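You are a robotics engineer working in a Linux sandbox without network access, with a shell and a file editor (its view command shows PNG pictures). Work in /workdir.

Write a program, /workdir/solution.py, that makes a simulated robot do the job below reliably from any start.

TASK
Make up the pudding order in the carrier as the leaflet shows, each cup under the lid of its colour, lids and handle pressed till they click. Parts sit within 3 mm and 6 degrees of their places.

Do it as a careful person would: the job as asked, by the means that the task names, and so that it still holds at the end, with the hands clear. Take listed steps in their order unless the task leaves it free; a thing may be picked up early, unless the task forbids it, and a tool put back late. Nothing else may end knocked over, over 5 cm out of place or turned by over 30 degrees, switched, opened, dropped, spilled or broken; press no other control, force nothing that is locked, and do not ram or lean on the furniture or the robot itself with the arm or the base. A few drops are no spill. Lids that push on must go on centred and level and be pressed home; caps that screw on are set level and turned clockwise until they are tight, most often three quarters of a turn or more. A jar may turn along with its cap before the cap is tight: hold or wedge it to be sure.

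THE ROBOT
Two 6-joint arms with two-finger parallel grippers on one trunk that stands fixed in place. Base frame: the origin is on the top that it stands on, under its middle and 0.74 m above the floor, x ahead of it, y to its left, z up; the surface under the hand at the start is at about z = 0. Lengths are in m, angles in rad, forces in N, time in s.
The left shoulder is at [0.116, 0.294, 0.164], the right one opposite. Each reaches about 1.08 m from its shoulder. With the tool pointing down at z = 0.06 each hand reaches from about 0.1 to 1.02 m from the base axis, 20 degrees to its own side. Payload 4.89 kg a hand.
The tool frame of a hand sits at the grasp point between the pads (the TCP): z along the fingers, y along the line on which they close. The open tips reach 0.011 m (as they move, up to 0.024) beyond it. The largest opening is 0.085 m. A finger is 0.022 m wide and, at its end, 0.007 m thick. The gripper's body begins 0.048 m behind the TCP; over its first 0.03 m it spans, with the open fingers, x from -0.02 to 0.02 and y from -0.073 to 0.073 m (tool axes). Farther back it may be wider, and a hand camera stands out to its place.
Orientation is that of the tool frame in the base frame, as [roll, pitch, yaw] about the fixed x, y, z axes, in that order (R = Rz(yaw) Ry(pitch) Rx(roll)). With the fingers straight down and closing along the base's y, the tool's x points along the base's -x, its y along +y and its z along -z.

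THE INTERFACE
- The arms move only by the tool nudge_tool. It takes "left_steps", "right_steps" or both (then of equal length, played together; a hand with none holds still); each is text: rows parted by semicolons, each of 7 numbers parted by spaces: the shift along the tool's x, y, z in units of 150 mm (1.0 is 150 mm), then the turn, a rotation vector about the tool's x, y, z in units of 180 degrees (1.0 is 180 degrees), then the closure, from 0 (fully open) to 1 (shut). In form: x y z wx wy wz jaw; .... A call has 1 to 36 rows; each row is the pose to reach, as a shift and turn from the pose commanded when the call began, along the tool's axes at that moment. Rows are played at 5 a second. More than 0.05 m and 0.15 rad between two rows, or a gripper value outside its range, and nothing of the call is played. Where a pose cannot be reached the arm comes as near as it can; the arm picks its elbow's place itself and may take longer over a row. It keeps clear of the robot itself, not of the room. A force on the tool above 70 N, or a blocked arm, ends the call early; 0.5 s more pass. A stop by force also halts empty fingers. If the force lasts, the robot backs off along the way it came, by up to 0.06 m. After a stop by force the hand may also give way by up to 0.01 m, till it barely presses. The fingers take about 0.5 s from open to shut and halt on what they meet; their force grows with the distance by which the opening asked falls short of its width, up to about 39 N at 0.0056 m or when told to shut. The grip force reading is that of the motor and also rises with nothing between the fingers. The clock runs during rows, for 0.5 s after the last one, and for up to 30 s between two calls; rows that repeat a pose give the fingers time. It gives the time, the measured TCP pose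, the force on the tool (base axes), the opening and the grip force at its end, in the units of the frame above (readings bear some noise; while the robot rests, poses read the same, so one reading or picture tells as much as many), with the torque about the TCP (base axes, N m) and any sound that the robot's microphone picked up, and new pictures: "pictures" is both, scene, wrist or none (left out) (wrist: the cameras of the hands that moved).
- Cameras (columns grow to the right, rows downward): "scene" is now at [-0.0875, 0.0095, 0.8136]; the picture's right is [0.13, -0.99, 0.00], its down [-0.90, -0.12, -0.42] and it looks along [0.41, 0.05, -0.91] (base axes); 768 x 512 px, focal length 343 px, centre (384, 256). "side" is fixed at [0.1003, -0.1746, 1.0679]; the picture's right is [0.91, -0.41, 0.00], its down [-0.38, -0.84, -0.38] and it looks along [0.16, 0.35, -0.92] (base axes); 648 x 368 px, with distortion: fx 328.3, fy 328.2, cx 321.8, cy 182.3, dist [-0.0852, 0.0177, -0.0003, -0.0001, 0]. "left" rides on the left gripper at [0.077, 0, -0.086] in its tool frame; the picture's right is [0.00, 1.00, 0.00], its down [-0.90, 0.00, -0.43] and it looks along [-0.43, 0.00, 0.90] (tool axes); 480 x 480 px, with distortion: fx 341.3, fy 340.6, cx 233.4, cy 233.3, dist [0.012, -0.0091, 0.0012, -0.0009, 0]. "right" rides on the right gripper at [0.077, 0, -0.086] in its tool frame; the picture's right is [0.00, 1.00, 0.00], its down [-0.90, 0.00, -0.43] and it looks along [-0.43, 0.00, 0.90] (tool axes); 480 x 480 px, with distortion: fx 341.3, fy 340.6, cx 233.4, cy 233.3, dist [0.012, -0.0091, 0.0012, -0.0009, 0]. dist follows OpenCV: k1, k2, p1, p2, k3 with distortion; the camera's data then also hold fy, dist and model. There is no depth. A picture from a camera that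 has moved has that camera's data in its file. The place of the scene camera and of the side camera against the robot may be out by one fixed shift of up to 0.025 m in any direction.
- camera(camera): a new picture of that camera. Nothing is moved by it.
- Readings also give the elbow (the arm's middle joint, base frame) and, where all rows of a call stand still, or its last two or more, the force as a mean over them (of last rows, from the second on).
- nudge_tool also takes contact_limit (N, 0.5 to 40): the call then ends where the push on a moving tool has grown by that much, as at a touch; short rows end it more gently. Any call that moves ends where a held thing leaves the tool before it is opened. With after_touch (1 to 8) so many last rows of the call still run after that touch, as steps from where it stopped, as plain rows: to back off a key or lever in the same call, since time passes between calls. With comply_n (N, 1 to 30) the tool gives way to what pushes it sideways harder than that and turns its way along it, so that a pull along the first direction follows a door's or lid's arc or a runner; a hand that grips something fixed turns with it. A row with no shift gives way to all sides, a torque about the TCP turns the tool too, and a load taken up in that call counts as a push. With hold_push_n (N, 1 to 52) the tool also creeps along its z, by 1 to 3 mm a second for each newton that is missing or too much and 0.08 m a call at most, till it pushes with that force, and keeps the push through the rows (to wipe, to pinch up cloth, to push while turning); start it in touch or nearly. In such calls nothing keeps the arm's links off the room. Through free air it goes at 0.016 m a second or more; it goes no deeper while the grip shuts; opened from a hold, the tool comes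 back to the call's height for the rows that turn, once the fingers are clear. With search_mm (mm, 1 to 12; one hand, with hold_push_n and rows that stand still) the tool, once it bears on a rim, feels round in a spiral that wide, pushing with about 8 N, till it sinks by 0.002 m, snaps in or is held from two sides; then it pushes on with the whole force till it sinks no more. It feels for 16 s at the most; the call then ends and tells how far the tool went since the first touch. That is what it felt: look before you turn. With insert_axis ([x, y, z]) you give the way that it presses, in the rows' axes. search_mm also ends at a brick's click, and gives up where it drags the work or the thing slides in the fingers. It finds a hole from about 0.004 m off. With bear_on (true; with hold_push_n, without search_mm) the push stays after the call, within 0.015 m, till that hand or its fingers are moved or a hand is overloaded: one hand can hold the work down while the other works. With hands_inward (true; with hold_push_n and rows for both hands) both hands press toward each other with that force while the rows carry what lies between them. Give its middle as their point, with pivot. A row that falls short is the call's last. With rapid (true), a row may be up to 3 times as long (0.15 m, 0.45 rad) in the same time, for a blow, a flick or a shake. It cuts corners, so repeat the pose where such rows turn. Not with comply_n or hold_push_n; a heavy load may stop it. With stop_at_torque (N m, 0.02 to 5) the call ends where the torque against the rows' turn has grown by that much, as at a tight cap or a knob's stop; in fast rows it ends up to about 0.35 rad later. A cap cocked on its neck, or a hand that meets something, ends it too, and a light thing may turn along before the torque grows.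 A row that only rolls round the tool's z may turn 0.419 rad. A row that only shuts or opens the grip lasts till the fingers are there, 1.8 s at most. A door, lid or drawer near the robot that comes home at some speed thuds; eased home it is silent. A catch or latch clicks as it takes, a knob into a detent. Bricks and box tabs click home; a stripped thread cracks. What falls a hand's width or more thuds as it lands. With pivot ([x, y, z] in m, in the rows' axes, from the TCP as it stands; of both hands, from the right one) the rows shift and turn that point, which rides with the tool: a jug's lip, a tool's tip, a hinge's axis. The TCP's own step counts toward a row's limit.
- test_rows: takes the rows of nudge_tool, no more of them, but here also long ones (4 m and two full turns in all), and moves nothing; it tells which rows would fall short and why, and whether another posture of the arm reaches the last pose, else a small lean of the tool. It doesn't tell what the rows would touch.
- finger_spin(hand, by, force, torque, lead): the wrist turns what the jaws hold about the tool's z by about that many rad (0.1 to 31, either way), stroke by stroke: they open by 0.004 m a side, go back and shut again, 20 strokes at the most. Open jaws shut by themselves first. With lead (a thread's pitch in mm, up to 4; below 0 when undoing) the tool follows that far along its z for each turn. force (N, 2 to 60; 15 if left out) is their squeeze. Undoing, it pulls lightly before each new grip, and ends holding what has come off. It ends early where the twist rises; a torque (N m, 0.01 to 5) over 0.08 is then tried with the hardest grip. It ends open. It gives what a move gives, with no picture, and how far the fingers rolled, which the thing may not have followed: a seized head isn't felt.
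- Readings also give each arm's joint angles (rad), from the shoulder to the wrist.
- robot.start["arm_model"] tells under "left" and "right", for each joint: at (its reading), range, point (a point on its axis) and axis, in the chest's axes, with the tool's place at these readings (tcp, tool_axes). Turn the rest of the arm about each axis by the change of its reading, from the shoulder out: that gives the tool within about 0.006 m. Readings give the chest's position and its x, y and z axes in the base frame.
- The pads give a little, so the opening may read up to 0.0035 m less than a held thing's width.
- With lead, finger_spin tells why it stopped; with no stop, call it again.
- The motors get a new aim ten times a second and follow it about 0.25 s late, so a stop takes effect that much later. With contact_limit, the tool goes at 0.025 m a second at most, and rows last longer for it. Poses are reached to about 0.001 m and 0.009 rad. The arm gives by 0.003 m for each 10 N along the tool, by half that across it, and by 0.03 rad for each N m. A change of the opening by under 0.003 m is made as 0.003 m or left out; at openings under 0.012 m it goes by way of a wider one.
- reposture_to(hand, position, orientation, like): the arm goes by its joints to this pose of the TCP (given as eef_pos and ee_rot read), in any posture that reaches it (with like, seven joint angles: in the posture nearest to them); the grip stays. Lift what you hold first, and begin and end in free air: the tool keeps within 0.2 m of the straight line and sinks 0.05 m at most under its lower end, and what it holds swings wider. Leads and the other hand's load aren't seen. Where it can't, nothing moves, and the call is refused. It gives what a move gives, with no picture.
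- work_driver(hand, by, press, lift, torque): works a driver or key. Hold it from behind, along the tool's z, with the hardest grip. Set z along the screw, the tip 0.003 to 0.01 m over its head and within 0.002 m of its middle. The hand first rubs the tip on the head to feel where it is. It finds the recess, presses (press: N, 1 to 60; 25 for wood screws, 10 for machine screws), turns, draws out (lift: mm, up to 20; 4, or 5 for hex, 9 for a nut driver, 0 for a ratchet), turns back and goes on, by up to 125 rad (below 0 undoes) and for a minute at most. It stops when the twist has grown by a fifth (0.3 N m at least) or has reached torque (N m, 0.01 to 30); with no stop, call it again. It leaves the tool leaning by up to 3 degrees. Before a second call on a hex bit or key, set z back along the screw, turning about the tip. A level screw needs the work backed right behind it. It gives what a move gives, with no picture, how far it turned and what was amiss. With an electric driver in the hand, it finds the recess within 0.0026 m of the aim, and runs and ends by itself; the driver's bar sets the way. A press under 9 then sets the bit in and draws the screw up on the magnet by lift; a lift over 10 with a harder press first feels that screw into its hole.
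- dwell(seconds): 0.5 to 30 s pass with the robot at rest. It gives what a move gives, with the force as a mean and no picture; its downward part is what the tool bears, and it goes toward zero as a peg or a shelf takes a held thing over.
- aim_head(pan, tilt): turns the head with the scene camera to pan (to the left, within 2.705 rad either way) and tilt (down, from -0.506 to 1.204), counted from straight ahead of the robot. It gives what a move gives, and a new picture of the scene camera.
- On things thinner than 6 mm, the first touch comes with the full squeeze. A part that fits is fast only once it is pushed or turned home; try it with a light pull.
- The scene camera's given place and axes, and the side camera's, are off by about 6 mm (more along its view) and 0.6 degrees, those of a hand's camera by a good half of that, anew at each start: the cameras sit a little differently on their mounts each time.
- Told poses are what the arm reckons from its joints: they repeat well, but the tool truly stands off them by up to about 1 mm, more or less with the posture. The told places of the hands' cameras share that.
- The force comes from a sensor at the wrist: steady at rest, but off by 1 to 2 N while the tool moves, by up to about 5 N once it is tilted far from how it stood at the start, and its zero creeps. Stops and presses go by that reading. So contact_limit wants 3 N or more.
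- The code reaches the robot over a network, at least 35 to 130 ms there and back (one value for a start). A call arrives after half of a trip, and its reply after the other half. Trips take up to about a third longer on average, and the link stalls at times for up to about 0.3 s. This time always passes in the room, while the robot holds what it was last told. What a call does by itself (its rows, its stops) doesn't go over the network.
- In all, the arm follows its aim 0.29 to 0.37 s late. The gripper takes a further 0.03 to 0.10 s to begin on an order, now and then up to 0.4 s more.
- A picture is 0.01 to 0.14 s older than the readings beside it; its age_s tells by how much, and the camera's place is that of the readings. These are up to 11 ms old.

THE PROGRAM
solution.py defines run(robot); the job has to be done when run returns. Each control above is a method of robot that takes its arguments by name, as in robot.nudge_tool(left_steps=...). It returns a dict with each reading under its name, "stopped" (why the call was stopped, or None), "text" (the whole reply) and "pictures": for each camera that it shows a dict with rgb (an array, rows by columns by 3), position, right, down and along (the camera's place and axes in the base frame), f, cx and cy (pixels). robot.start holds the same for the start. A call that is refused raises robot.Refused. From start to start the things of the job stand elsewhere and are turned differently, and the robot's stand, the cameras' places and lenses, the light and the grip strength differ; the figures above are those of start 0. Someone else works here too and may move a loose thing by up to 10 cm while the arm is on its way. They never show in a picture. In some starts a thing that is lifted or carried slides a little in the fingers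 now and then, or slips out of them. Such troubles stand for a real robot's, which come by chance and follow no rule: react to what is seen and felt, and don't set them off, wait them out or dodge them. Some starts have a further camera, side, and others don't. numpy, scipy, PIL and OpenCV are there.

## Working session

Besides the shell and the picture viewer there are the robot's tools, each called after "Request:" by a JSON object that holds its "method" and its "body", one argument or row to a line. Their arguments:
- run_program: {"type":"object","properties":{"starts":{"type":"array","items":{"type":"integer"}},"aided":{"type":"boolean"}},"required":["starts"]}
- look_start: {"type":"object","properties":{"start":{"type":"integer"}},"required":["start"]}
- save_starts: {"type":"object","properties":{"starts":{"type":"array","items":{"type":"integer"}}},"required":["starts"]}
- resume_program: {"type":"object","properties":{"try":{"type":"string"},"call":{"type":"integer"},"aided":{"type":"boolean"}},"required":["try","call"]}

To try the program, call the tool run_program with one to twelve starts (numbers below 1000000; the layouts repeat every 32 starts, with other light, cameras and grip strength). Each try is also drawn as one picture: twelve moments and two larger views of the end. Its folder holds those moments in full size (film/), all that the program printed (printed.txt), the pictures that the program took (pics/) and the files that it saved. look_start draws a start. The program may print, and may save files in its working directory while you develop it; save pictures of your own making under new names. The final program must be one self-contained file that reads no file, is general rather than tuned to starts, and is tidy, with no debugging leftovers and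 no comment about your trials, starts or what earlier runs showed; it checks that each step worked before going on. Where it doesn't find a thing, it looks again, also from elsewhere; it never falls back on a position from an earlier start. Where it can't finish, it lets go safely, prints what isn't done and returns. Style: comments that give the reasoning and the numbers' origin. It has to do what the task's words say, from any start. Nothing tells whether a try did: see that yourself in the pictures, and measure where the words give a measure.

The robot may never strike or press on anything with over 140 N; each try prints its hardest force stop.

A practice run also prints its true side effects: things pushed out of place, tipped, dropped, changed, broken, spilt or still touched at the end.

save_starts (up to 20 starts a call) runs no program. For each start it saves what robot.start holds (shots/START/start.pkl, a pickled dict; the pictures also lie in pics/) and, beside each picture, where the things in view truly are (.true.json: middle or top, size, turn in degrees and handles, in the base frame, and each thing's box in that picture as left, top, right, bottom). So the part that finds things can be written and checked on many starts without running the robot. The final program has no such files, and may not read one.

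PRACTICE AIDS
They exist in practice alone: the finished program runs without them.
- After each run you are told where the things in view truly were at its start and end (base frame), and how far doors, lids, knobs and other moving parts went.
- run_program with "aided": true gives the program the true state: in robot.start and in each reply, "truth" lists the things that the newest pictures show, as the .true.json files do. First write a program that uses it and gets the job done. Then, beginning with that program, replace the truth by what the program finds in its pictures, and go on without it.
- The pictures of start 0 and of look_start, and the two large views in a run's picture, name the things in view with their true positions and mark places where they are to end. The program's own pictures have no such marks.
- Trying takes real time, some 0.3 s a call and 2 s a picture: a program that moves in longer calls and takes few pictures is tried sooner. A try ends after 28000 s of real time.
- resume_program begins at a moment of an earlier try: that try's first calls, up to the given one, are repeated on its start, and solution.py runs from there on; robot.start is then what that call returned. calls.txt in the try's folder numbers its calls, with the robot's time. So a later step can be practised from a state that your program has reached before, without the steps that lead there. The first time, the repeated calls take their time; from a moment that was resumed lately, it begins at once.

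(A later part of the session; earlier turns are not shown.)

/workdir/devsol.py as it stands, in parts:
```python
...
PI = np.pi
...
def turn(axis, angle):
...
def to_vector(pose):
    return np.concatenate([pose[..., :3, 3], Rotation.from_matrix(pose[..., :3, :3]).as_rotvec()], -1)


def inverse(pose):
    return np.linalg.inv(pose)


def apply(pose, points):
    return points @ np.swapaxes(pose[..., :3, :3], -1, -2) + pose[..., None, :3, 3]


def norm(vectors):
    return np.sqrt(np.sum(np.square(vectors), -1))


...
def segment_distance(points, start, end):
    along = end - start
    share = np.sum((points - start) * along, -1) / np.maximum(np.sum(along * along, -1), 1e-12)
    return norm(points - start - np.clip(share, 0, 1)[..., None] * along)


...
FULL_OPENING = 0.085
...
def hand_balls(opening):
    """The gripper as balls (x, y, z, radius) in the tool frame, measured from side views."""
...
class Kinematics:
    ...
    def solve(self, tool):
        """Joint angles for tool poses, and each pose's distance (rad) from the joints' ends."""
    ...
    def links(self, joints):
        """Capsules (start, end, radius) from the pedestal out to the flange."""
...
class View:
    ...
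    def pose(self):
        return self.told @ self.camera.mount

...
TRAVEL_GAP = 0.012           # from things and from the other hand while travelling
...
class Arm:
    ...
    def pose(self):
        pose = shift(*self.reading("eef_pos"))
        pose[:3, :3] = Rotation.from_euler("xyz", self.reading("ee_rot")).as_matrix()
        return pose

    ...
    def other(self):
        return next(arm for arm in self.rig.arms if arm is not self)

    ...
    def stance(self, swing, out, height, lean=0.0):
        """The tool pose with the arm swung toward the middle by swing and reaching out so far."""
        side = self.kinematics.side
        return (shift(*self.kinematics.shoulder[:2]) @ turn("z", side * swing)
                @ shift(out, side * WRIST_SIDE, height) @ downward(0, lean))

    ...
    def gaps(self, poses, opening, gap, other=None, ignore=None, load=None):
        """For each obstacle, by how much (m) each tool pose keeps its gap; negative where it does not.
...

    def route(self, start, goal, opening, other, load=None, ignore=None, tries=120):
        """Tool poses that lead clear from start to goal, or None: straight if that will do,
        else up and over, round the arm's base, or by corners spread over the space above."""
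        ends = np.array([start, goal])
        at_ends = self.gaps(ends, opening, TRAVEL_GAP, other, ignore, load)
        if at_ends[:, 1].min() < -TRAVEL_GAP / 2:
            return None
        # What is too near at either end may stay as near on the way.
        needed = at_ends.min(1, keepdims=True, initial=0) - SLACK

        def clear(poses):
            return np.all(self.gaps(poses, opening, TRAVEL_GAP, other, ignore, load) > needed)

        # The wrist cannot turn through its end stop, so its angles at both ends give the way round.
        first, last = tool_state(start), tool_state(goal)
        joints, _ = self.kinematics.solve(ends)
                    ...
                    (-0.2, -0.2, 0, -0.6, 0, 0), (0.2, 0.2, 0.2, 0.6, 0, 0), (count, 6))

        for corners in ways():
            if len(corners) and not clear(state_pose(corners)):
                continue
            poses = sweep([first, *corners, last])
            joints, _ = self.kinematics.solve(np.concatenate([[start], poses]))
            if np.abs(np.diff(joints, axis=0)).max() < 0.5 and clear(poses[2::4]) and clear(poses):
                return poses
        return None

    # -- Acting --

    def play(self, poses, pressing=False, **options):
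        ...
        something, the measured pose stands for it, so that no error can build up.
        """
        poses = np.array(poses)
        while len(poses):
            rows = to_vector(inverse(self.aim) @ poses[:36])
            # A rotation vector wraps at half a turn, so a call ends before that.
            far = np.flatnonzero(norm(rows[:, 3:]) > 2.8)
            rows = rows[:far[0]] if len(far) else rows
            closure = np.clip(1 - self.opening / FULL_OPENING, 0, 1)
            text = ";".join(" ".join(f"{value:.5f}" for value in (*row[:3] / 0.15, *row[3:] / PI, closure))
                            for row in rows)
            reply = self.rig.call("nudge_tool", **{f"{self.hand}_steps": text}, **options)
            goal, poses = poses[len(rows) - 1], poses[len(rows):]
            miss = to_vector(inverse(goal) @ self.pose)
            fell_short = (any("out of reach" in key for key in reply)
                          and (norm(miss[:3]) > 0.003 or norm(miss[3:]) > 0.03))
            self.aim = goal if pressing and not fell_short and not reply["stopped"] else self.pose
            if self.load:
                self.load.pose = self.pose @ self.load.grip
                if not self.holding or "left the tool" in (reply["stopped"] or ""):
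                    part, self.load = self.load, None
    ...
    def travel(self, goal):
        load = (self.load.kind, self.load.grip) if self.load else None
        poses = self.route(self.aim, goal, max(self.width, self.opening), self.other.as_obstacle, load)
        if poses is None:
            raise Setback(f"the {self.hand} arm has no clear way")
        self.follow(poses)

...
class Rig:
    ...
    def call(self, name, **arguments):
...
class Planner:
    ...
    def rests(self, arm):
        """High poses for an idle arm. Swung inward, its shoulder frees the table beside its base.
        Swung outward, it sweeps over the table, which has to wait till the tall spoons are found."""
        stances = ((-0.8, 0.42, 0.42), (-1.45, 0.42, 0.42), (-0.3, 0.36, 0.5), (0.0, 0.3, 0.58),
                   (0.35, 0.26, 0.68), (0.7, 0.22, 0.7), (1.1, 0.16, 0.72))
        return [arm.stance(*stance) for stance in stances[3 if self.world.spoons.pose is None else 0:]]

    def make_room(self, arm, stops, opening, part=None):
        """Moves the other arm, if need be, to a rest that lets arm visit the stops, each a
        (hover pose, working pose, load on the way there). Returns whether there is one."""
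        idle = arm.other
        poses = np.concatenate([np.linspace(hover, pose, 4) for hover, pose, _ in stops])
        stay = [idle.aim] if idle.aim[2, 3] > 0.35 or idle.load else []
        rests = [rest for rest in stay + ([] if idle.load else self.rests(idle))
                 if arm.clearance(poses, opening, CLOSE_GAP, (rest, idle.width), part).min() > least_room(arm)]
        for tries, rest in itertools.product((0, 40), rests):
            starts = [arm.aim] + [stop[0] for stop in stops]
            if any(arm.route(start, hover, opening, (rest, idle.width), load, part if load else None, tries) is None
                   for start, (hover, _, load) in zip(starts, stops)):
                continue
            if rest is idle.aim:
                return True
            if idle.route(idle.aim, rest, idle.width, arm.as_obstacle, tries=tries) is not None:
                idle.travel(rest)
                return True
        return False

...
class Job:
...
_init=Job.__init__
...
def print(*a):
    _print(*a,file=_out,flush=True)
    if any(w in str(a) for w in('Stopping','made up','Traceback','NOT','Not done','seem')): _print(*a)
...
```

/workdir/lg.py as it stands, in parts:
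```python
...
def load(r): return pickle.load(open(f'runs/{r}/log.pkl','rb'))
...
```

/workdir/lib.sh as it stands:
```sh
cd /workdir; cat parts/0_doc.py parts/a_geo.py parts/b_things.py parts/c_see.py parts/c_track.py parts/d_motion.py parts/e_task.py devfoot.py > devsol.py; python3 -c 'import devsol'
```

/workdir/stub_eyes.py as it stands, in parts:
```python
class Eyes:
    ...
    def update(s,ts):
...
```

View /workdir/runs/023_start246/film.png

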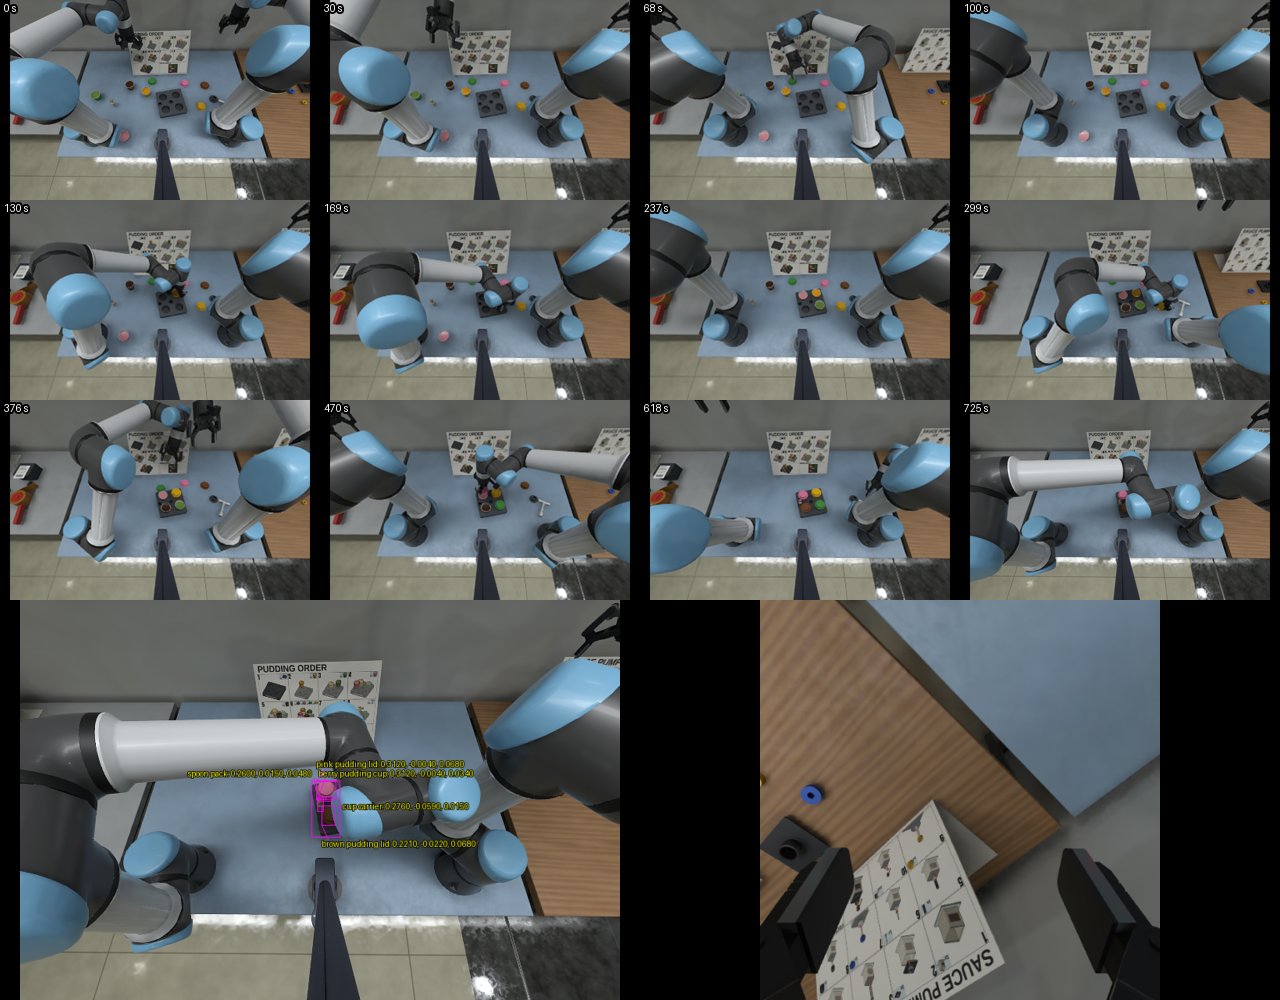

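```bash
cd /workdir && cat devfoot.py | head -60; sh lib.sh; cat > e5.py <<'E'

def run(robot):
    s=robot.start
    print('KEYS',list(s.keys()))
    print(s['text'][:2500])
E
cat devsol.py e5.py > solution.py
```

```text
import pickle as _pk, traceback as _tb
np.set_printoptions(precision=4,suppress=True,linewidth=200)
class _Proxy:
    def __init__(s,robot): s.r=robot;s.start=robot.start;s.Refused=robot.Refused;s.log=[];s.job=None;s.n=0;s.rec('start',{},robot.start)
    def rec(s,name,kw,r):
        e={k:v for k,v in r.items() if k not in('pictures','text')}
        e['call']=(s.n,name,{k:v for k,v in kw.items() if not k.endswith('_steps')})
        e['pictures']={c:{**p,'rgb':None} for c,p in r.get('pictures',{}).items()}
        if e['pictures'] and s.job: e['belief']={t.name:(t.pose,t.grip,t.seated) for t in s.job.world.things}; e['loads']={a.hand:a.load and a.load.name for a in s.job.rig.arms}
        s.log.append(e)
        if (r.get('heard') and r['heard']!='snap') or (r.get('stopped') and 'as was asked' not in r['stopped']) or any('out of reach' in k for k in r): print('   [call',s.n,'t',r.get('time'),'heard',r.get('heard'),'|',r.get('stopped'),[v for k,v in r.items() if 'out of reach' in k],']')
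    def __getattr__(s,name):
        f=getattr(s.r,name)
        def g(**kw):
            r=f(**kw); s.n+=1; s.rec(name,kw,r); return r
        return g
_init=Job.__init__
def _init2(self,robot):
    _init(self,robot); robot.job=self
Job.__init__=_init2
_run=run
def run(robot):
    p=_Proxy(robot)
    try: _run(p)
    except Exception: print(_tb.format_exc())
    finally: _pk.dump(p.log,open('log.pkl','wb')); _out.close()

_out=open('notes.txt','w');_print=print
def print(*a):
    _print(*a,file=_out,flush=True)
    if any(w in str(a) for w in('Stopping','made up','Traceback','NOT','Not done','seem')): _print(*a)
_ti=Thing.__init__
def _ti2(s,*a,**k):
    _ti(s,*a,**k)
    if s.kind=='spoons': s.name='spoons'
Thing.__init__=_ti2
```

Request:
{"method": "resume_program", "body": {
  "try": "023_start246",
  "call": 370
}}

```text
start 246: the program ran to its end; ended at 717 s after 0 calls; force stops 0; side effects: none; picture: runs/024_start246/film.png
truly, at the start (base frame, m): cup carrier middle [0.275, -0.059, 0.015], turned -169.0 degrees; mango pudding cup middle [0.346, 0.114, 0.03], turned 164.0 degrees; matcha pudding cup middle [0.317, 0.457, 0.03], turned -131.0 degrees; berry pudding cup middle [0.043, 0.227, 0.03], turned -67.0 degrees; cocoa pudding cup middle [0.401, 0.232, 0.03], turned -139.0 degrees; spoon pack middle [0.261, 0.328, 0.044], turned -73.0 degrees; yellow pudding lid middle [0.254, -0.269, 0.008], turned -90.0 degrees; green pudding lid middle [0.459, 0.076, 0.008], turned -86.0 degrees; pink pudding lid middle [0.443, -0.169, 0.008], turned 18.0 degrees; brown pudding lid middle [0.423, -0.319, 0.008], turned -48.0 degrees; carrier handle middle [0.233, -0.407, 0.011], turned 65.0 degrees; order leaflet middle [0.618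, 0.022, 0.133], turned -88.0 degrees; handle holder middle [0.31, -0.365, 0.01], turned 90.0 degrees
truly, at the end (base frame, m): cup carrier middle [0.276, -0.059, 0.015], turned -169.0 degrees; mango pudding cup middle [0.33, -0.095, 0.034], turned 144.0 degrees; matcha pudding cup middle [0.24, -0.114, 0.034], turned 92.0 degrees; berry pudding cup middle [0.312, -0.004, 0.034], turned -91.0 degrees; cocoa pudding cup middle [0.221, -0.022, 0.034], turned 23.0 degrees; spoon pack middle [0.26, 0.015, 0.048], turned -169.0 degrees; yellow pudding lid middle [0.33, -0.095, 0.068], turned -76.0 degrees; green pudding lid middle [0.24, -0.114, 0.068], turned 106.0 degrees; pink pudding lid middle [0.312, -0.004, 0.068], turned 60.0 degrees; brown pudding lid middle [0.221, -0.022, 0.068], turned 90.0 degrees; carrier handle middle [0.276, -0.059, 0.064], turned -168.0 degrees; handle holder middle [0.31, -0.365, 0.01], turned 90.0 degrees
```

```bash
cd /workdir && cp old/solution_final_c7b.py solution.py; cat runs/024_start246/notes.txt | cut -c1-900
```

```text
KEYS ['stopped', 'text', 'time', 'left_eef_pos', 'left_ee_rot', 'left_force', 'left_moment', 'left_gripper_width', 'left_grasp_force', 'left_joint angles', 'left_elbow', 'left hand out of reach, approached as far as the arm can', 'right_eef_pos', 'right_ee_rot', 'right_force', 'right_moment', 'right_gripper_width', 'right_grasp_force', 'right_joint angles', 'right_elbow', "left joints allow a turn about the tool's z of", 'chest position', 'chest axes', 'head pan, tilt', 'pictures', 'arm_model']
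time: 717.1
left_eef_pos: [0.1912, -0.1081, 0.2511]
left_ee_rot: [3.138, -0.5, 0.527]
left_force: [-1.0, -0.9, 0.4]
left_moment: [0.15, -0.1, 0.0]
left_gripper_width: 0.0853
left_grasp_force: 0.1
left_joint angles: [1.29, 0.222, 0.0, 1.613, 1.707, 2.058, -1.293]
left_elbow: [0.079, 0.328, 0.5789]
left hand out of reach, approached as far as the arm can: row 2 (row 2: the arm would meet the other arm; short by 0.008 m and 0.0 rad)
right_eef_pos: [0.451, -0.628, 0.4209]
right_ee_rot: [3.14, 0.002, 2.346]
right_force: [-0.3, 0.4, -0.5]
right_moment: [-0.05, -0.06, 0.0]
right_gripper_width: 0.0853
right_grasp_force: 0.1
right_joint angles: [-0.796, -0.148, 0.0, 1.517, 1.372, 1.569, 0.0]
right_elbow: [0.021, -0.37, 0.584]
left joints allow a turn about the tool's z of: [1.745, -4.363]
chest position: [0.0, -0.0002, 0.1639]
chest axes: [[1.0, 0.0, 0.0], [0.0, 1.0, 0.0], [0.0, 0.0, 1.0]]
head pan, tilt: [0.005, 1.119]
```

```bash
cd /workdir && cat fake.py | head -40; cat > t17.py <<'E'
import pickle,numpy as np,devsol as S
from scipy.spatial.transform import Rotation
np.set_printoptions(precision=4,suppress=True,linewidth=200)
import glob
st=pickle.load(open(sorted(glob.glob('shots/*/start.pkl'))[0],'rb'))
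st=dict(st)
st.update({'left_eef_pos':[0.1912,-0.1081,0.2511],'left_ee_rot':[3.138,-0.5,0.527],'left_joint angles':[1.29,0.222,0.0,1.613,1.707,2.058,-1.293],
'right_eef_pos':[0.451,-0.628,0.4209],'right_ee_rot':[3.14,0.002,2.346],'right_joint angles':[-0.796,-0.148,0.0,1.517,1.372,1.569,0.0]})
class R: start=st
j=S.Job.__new__(S.Job);S._init(j,R)
L,Rr=j.rig.arms
print(L.kinematics.solve(L.pose),Rr.kinematics.solve(Rr.pose))
g=L.gaps(L.pose[None],.085,S.TRAVEL_GAP,Rr.as_obstacle)[:,0];print(g)
a=L.kinematics.links(L.joints);b=Rr.kinematics.links(Rr.joints)
for i,(s,e,r) in enumerate(a):
    print(i,np.array([S.segment_distance(np.linspace(s,e,30),s2,e2).min()-r-r2 for s2,e2,r2 in b]))
hb=S.hand_balls(.085);c=S.apply(L.pose,hb[:,:3]);print('hand',np.array([(S.segment_distance(c,s2,e2)-hb[:,3]).min()-r2 for s2,e2,r2 in b]))
for rest in j.plan.rests(L):
    p=L.route(L.aim,rest,.085,Rr.as_obstacle)
    if p is not None: print(L.gaps(p[:8],.085,S.TRAVEL_GAP,Rr.as_obstacle)[10:20].min(0),p[:4,:3,3])
E
python3 t17.py
```

```text
# kinematic stand-in for the robot: checks planning without the simulator
import glob,pickle,json,sys,time,numpy as np
src=''.join(open(f).read() for f in ('parts/a_geo.py','parts/b_things.py','parts/d_motion.py','stub.py','stub_eyes.py','parts/e_task.py'))
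exec(src.replace('        return np.minimum.reduce(gaps)','        self.gaps=np.array(gaps)\n        return np.minimum.reduce(gaps)'))
np.set_printoptions(precision=2,suppress=True,linewidth=200)
LAY=json.load(open('layouts.json'))
class Fake:
    class Refused(Exception): pass
    def __init__(s,n):
        s.start=pickle.load(open(f'shots/{n}/start.pkl','rb'));s.start['fake']=1;s.st=dict(s.start);s.n=n;s.rows=0;s.first=True
        s.k={h:Kinematics(s.start,h) for h in HANDS}
    def camera(s,camera):
        t=LAY[str(s.n)] if s.first else [];s.first=False
        return dict(truth=t)
    def nudge_tool(s,**k):
        for h in HANDS:
            if h+'_steps' in k:
                R=np.array([[float(x) for x in r.split()] for r in k[h+'_steps'].split(';')]);assert len(R)<=36;s.rows+=len(R)+5
                T=shift(*s.st[h+'_eef_pos']);T[:3,:3]=Rotation.from_euler('xyz',s.st[h+'_ee_rot']).as_matrix();P=T
                for r in R:
                    N=T@from_vector(np.r_[r[:3]*.15,r[3:6]*PI]);v=to_vector(inverse(P)@N);assert norm(v[:3])<.05 and norm(v[3:])<.15,v;P=N
                s.st[h+'_eef_pos']=P[:3,3];s.st[h+'_ee_rot']=Rotation.from_matrix(P[:3,:3]).as_euler('xyz')
                s.st[h+'_joint angles']=np.insert(s.k[h].solve(P)[0],2,0)
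                o=.085*(1-R[-1,6]);old=s.st.get(h+'o',1)
                if abs(o-old)>1e-4: s.st[h+'_gripper_width']=o+(SQUEEZE[s.part.kind] if o<old and len(R)==3 and abs(R[:,:6]).max()<1e-4 else 0)
                s.st[h+'o']=o
        return dict(s.st)
_p=print
def print(*a):
    if 'push' not in str(a): _p('  ',*a)
def push(self,arm,home,limit): arm.straight(home);return 0
Job.push=push
_place=Job.place
def place(self,part):
    self.rig.robot.part=part;t=time.time()
    if part.pose is not None: _place(self,part)
    if time.time()-t>8: _p('   SLOW',part.name,round(time.time()-t))
Job.place=place
_lift=Job.lift
def lift(self,arm,part,choice):
(array([ 1.2883,  0.2218,  1.6132,  1.7075,  2.0556, -1.2956]), np.float64(0.7652023163638038)) (array([-0.7974, -0.1477,  1.5173,  1.3716,  1.5692, -0.0018]), np.float64(1.2484038215290179))
[0.0635 0.0267 0.419  0.4    0.4016 0.2587 0.1813 0.1383 0.0655 0.1422 0.2452 0.1925 0.0849 0.0029 0.0194 0.12   0.4055 0.3962 0.4812    inf 0.075 ]
0 [0.69   0.705  0.6099 0.6316 0.7353 0.832  1.0721 1.0643 1.1156]
1 [0.705  0.72   0.6182 0.6324 0.6841 0.7868 1.0314 1.0232 1.0851]
2 [0.6817 0.6906 0.6122 0.6254 0.6833 0.7642 1.042  1.0338 1.0955]
3 [0.6899 0.6786 0.6056 0.4929 0.4807 0.5757 0.8611 0.8516 0.9533]
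4 [0.7509 0.7019 0.6434 0.4849 0.4727 0.5661 0.839  0.8299 0.9273]
5 [0.4622 0.3987 0.3156 0.1705 0.1699 0.3078 0.5048 0.4962 0.5761]
6 [0.4234 0.3535 0.3044 0.1348 0.1364 0.2392 0.5016 0.4931 0.5716]
7 [0.3573 0.2768 0.2404 0.0381 0.0642 0.1651 0.4419 0.4327 0.5142]
8 [0.3155 0.2478 0.1835 0.0339 0.0504 0.1507 0.4367 0.4274 0.5124]
hand [0.2762 0.2235 0.1158 0.0649 0.1446 0.245  0.4774 0.469  0.5202]
[0.0026 0.0037 0.0078 0.0126 0.0245 0.0424 0.0649 0.0905] [[ 0.193  -0.1038  0.2547]
 [ 0.1985 -0.091   0.2654]
 [ 0.2059 -0.0738  0.2797]
 [ 0.2132 -0.0567  0.294 ]]
[ 0.0023  0.0024 -0.0005  0.0023  0.0141  0.0331  0.0574  0.0851] [[ 0.192  -0.1042  0.2565]
 [ 0.1946 -0.0924  0.2725]
 [ 0.1979 -0.0768  0.294 ]
 [ 0.2013 -0.0611  0.3154]]
[ 0.0029  0.0043 -0.0002  0.0035  0.0162  0.0362  0.0614  0.0885] [[ 0.1905 -0.1042  0.2573]
 [ 0.1885 -0.0923  0.276 ]
 [ 0.1857 -0.0765  0.301 ]
 [ 0.183  -0.0608  0.3259]]
[0.0045 0.0098 0.0098 0.0154 0.0275 0.0452 0.067  0.0906] [[ 0.189  -0.104   0.257 ]
 [ 0.1823 -0.0919  0.2745]
 [ 0.1734 -0.0756  0.298 ]
 [ 0.1645 -0.0594  0.3214]]
```

```bash
cd /workdir && grep -h 'out of reach\|would meet\|would touch' runs/01[2-9]_*/notes.txt runs/020_*/notes.txt | sed 's/.*\[.row/row/' | cut -c1-170 | head -40; grep -c 'fell short' runs/01[2-9]_*/notes.txt runs/020_*/notes.txt runs/02[123]*/printed.txt | grep -v ':0'
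```

```text
row 4 (row 4: the arm would meet the other arm; short by 0.016 m and 0.0 rad)'] ]
row 2 (row 2: the arm would meet the other arm; short by 0.006 m and 0.0 rad)'] ]
row 6 (row 6: the arm would meet the other arm; short by 0.004 m and 0.0 rad)'] ]
row 10 (row 10: the arm would meet the robot's body; short by 0.004 m and 0.0 rad)"] ]
row 10 (row 10: the arm would meet the robot's body; short by 0.005 m and 0.0 rad)"] ]
row 12 (row 12: the arm would meet the robot's body; short by 0.004 m and 0.0 rad)"] ]
right hand would fall short: row 18, 19, 20, 21, 22, 23, 24, 25, 26, 27, 28, 29, 30, 31, 32, 33, 34 (row 18: the arm would meet the robot's body; short by 0.005 m and 0.0
row 3 (row 3: the arm would meet the other arm; short by 0.015 m and 0.0 rad)'] ]
row 7 (row 7: the arm would meet the other arm; short by 0.021 m and 0.07 rad)'] ]
runs/012_start67/notes.txt:1
runs/013_start84/notes.txt:1
runs/014_start105/notes.txt:1
runs/015_start137/notes.txt:2
runs/015_start142/notes.txt:1
runs/018_start148/notes.txt:1
runs/020_start218/notes.txt:1
runs/022_start239/printed.txt:2
runs/023_start246/printed.txt:8
```

```bash
cd /workdir && grep -n camera runs/023_start242/calls.txt | awk '{print $1,$2}' | cut -d: -f2 | tr '\n' ';' | cut -c500-; echo; ls runs/023_start242/pics | grep png | tail -48 | tr '\n' ' '; ls runs/023_start242/film
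```

```text
.0;240 459.9;247 474.0;249 476.0;382 658.9;389 676.8;391 682.7;394 694.3;398 709.0;400 712.3;402 715.0;404 719.8;406 723.1;408 725.8;410 731.6;412 733.5;420 752.0;421 752.1;424 755.7;425 755.9;433 768.9;434 769.1;438 782.9;440 784.9;466 822.0;470 839.8;473 842.9;481 860.7;482 860.8;484 863.1;485 863.3;491 873.7;492 873.9;495 883.3;498 886.4;507 902.1;510 915.0;512 922.9;515 932.4;

222_right.png 231_right.png 233_right.png 245_right.png 250_left.png 252_left.png 258_left.png 261_left.png 274_left.png 276_left.png 278_left.png 286_left.png 288_left.png 427_left.png 435_left.png 437_left.png 440_left.png 445_left.png 447_left.png 449_left.png 451_right.png 453_right.png 455_right.png 457_left.png 459_left.png 468_right.png 469_left.png 472_right.png 473_left.png 481_left.png 482_right.png 486_right.png 488_right.png 515_right.png 520_left.png 523_left.png 531_right.png 532_left.png 534_right.png 535_left.png 541_left.png 542_right.png 546_right.png 549_right.png 558_right.png 561_left.png 563_left.png 567_left.png 00_0s.png
01_41s.png
02_72s.png
03_125s.png
04_182s.png
05_226s.png
06_320s.png
07_396s.png
08_543s.png
09_748s.png
10_838s.png
11_940s.png
```

View /workdir/runs/023_start242/film.png

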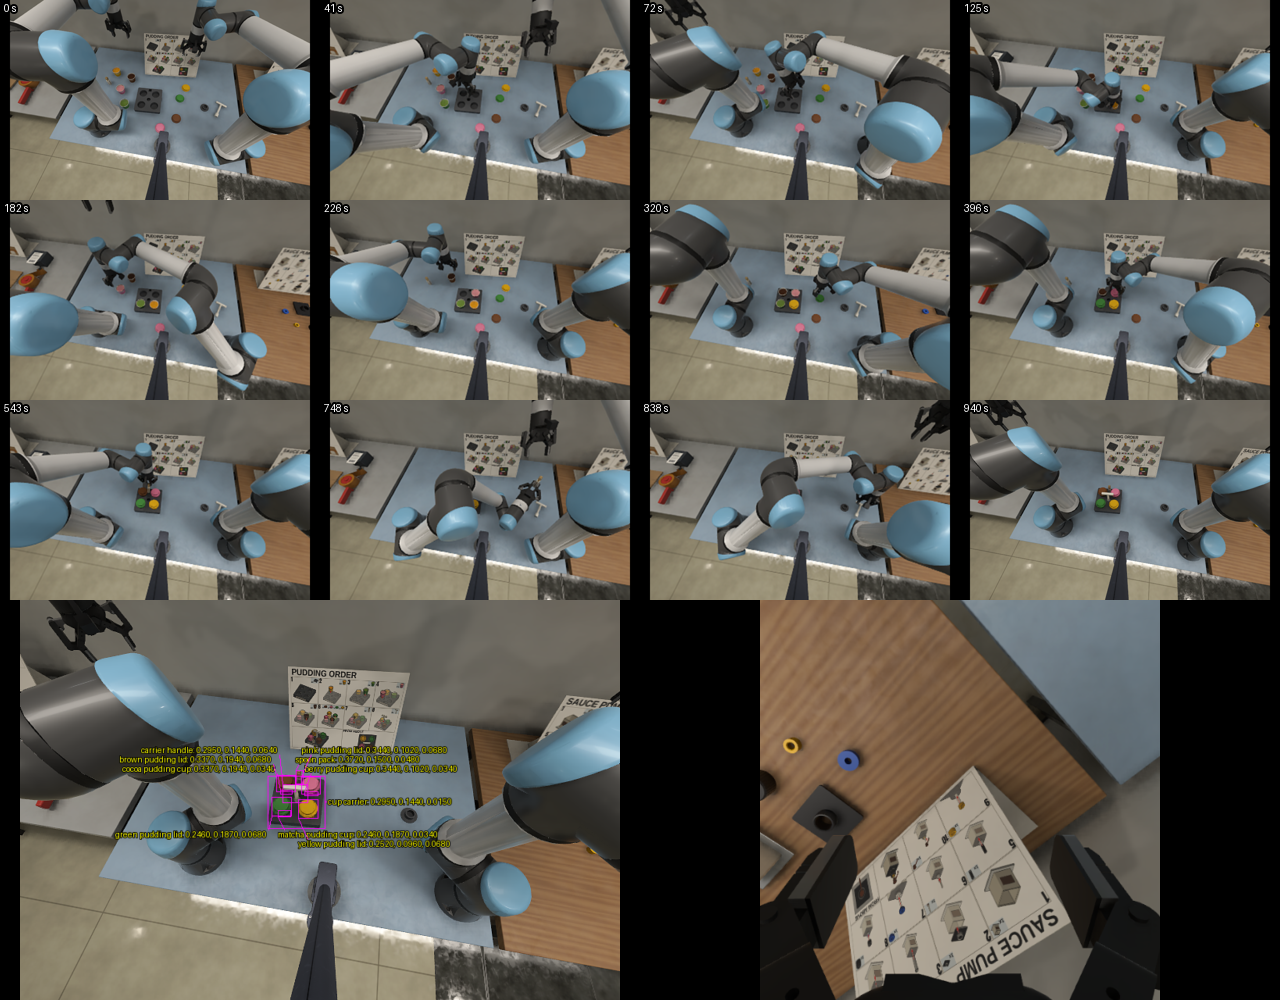

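```bash
cd /workdir && python3 - <<'E'
from PIL import Image,ImageDraw
n=['276_left','278_left','286_left','288_left','427_left','435_left']
M=Image.new('RGB',(1440,960))
for i,f in enumerate(n):
    im=Image.open(f'runs/023_start242/pics/{f}.png').convert('RGB');ImageDraw.Draw(im).text((5,5),f,fill=(255,255,0));M.paste(im,(i%3*480,i//3*480))
M.save('v/s242.png')
E
```

```text
(no output)
```

View /workdir/v/s242.png

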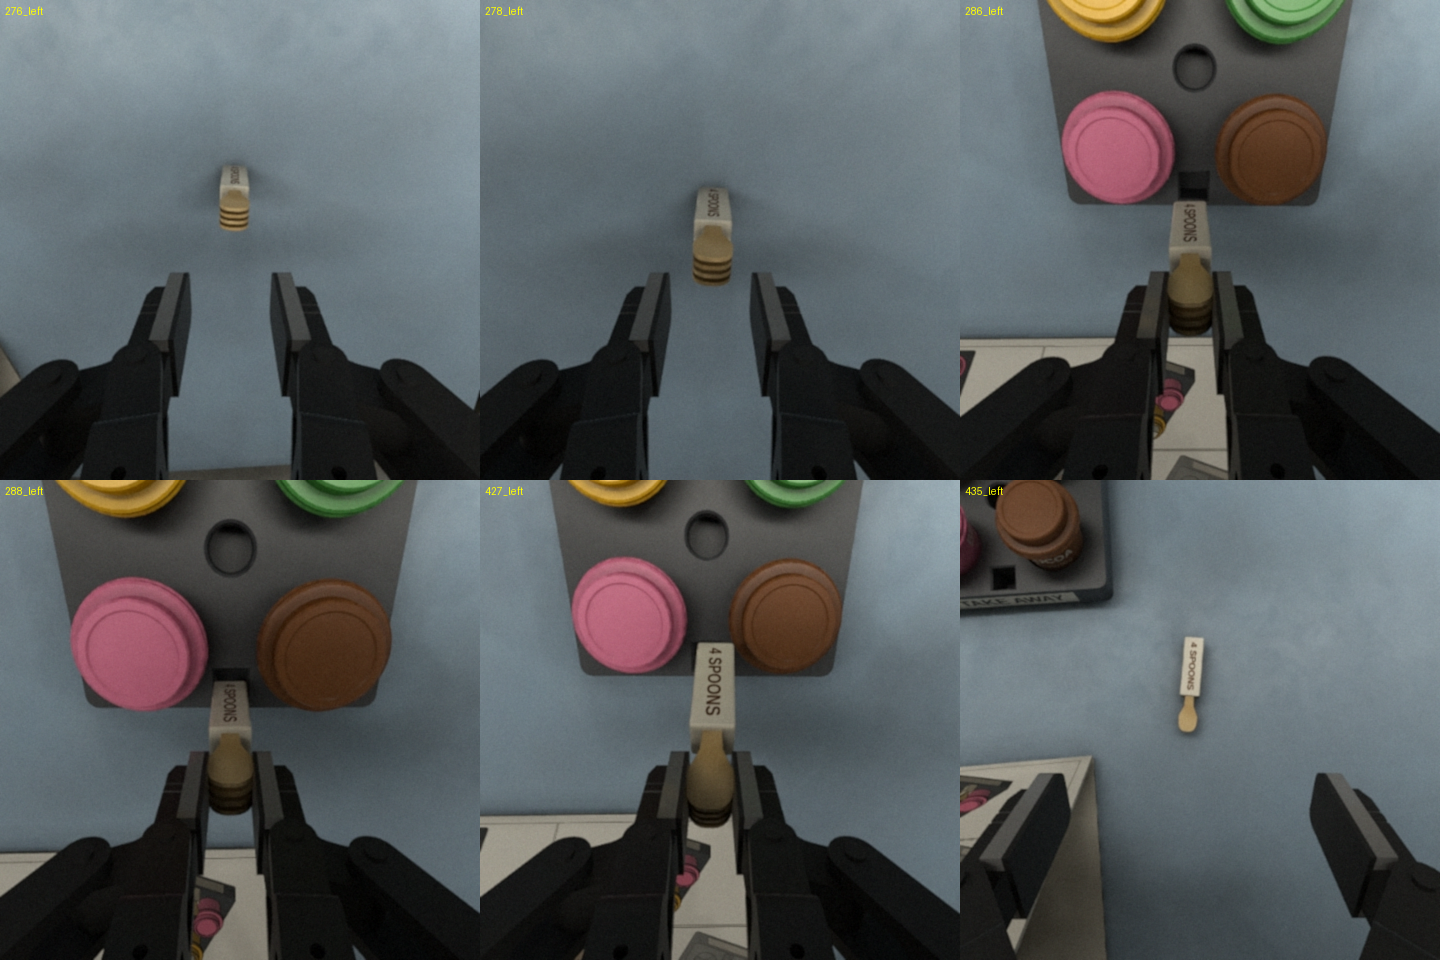

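```bash
cd /workdir && python3 - <<'E'
p='parts/d_motion.py';s=open(p).read()
def rep(a,b):
    global s
    assert s.count(a)==1,a
    s=s.replace(a,b)
rep('''    def route(self, start, goal, opening, other, load=None, ignore=None, tries=120):
        """Tool poses that lead clear from start to goal, or None: straight if that will do,
        else up and over, round the arm's base, or by corners spread over the space above."""
''','''    def routes(self, start, goal, opening, other, load=None, ignore=None, tries=120):
        """Yields runs of tool poses that lead clear from start to goal: straight if that will do,
        then up and over, round the arm's base, or by corners spread over the space above."""
''')
rep('''        if at_ends[:, 1].min() < -TRAVEL_GAP / 2:
            return None
''','''        if at_ends[:, 1].min() < -TRAVEL_GAP / 2:
            return
''')
rep('''                return poses
        return None

    # -- Acting --
''','''                yield poses

    def has_route(self, *situation, **more):
        return next(self.routes(*situation, **more), None) is not None

    # -- Acting --

    def steps(self, rows):
        """The argument of nudge_tool or test_rows for shifts (m) and turns (rad) of the tool."""
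        closure = np.clip(1 - self.opening / FULL_OPENING, 0, 1)
        return {f"{self.hand}_steps": ";".join(
            " ".join(f"{value:.5f}" for value in (*row[:3] / 0.15, *row[3:] / PI, closure)) for row in rows)}
''')
rep('''            closure = np.clip(1 - self.opening / FULL_OPENING, 0, 1)
            text = ";".join(" ".join(f"{value:.5f}" for value in (*row[:3] / 0.15, *row[3:] / PI, closure))
                            for row in rows)
            reply = self.rig.call("nudge_tool", **{f"{self.hand}_steps": text}, **options)
''','''            reply = self.rig.call("nudge_tool", **self.steps(rows), **options)
''')
rep('''        poses = self.route(self.aim, goal, max(self.width, self.opening), self.other.as_obstacle, load)
''','''        poses = next(self.routes(self.aim, goal, max(self.width, self.opening), self.other.as_obstacle, load), None)
''')
open(p,'w').write(s)
p='parts/e_task.py';s=open(p).read()
rep('''            if any(arm.route(start, hover, opening, (rest, idle.width), load, part if load else None, tries) is None
                   for start, (hover, _, load) in zip(starts, stops)):
''','''            if not all(arm.has_route(start, hover, opening, (rest, idle.width), load, part if load else None, tries)
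                       for start, (hover, _, load) in zip(starts, stops)):
''')
rep('''            if idle.route(idle.aim, rest, idle.width, arm.as_obstacle, tries=tries) is not None:
''','''            if idle.has_route(idle.aim, rest, idle.width, arm.as_obstacle, tries=tries):
''')
open(p,'w').write(s)
E
sh lib.sh; cat > e5.py <<'E'

def run(robot):
    import time
    class R:
        start=robot.start;Refused=robot.Refused
        def __getattr__(s,n): return getattr(robot,n)
    j=Job.__new__(Job);_init(j,R())
    L,Rr=j.rig.arms
    for k,rest in enumerate(j.plan.rests(L)[:2]+[L.stance(-.8,.42,.42),L.stance(-.8,.42,.42)@turn('z',-2.5),L.stance(-.8,.42,.42)@turn('z',2.5)]):
        for i,poses in enumerate(itertools.islice(L.routes(L.aim,rest,.085,Rr.as_obstacle),8)):
            idx=np.unique(np.linspace(0,len(poses)-1,36).round().astype(int))
            rows=to_vector(inverse(L.aim)@poses[idx]);t=time.time()
            try: r=robot.test_rows(**L.steps(rows))
            except robot.Refused as e: print(k,i,'REFUSED',e);continue
            if k==i==0: print({a:b for a,b in r.items()})
            print(k,i,len(poses),'rot',norm(rows[:,3:]).max().round(2),'gap',L.gaps(poses[:8],.085,TRAVEL_GAP,Rr.as_obstacle)[10:20].min(0)[:5],r['text'][:170].replace('\n',' | '))
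E
cat devsol.py e5.py > solution.py
```

```text
(no output)
```

Request:
{"method": "resume_program", "body": {
  "try": "023_start246",
  "call": 370
}}

```text
start 246: the program ran to its end; ended at 721 s after 40 calls; force stops 0; side effects: none; picture: runs/025_start246/film.png
truly, at the start (base frame, m): cup carrier middle [0.275, -0.059, 0.015], turned -169.0 degrees; mango pudding cup middle [0.346, 0.114, 0.03], turned 164.0 degrees; matcha pudding cup middle [0.317, 0.457, 0.03], turned -131.0 degrees; berry pudding cup middle [0.043, 0.227, 0.03], turned -67.0 degrees; cocoa pudding cup middle [0.401, 0.232, 0.03], turned -139.0 degrees; spoon pack middle [0.261, 0.328, 0.044], turned -73.0 degrees; yellow pudding lid middle [0.254, -0.269, 0.008], turned -90.0 degrees; green pudding lid middle [0.459, 0.076, 0.008], turned -86.0 degrees; pink pudding lid middle [0.443, -0.169, 0.008], turned 18.0 degrees; brown pudding lid middle [0.423, -0.319, 0.008], turned -48.0 degrees; carrier handle middle [0.233, -0.407, 0.011], turned 65.0 degrees; order leaflet middle [0.618, 0.022, 0.133], turned -88.0 degrees; handle holder middle [0.31, -0.365, 0.01], turned 90.0 degrees
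truly, at the end (base frame, m): cup carrier middle [0.276, -0.059, 0.015], turned -169.0 degrees; mango pudding cup middle [0.33, -0.095, 0.034], turned 144.0 degrees; berry pudding cup middle [0.312, -0.004, 0.034], turned -91.0 degrees; spoon pack middle [0.26, 0.015, 0.048], turned -169.0 degrees; yellow pudding lid middle [0.33, -0.095, 0.068], turned -76.0 degrees; green pudding lid middle [0.24, -0.114, 0.068], turned 106.0 degrees; pink pudding lid middle [0.312, -0.004, 0.068], turned 60.0 degrees; brown pudding lid middle [0.221, -0.022, 0.068], turned 90.0 degrees; carrier handle middle [0.276, -0.059, 0.064], turned -168.0 degrees; handle holder middle [0.31, -0.365, 0.01], turned 90.0 degrees
```

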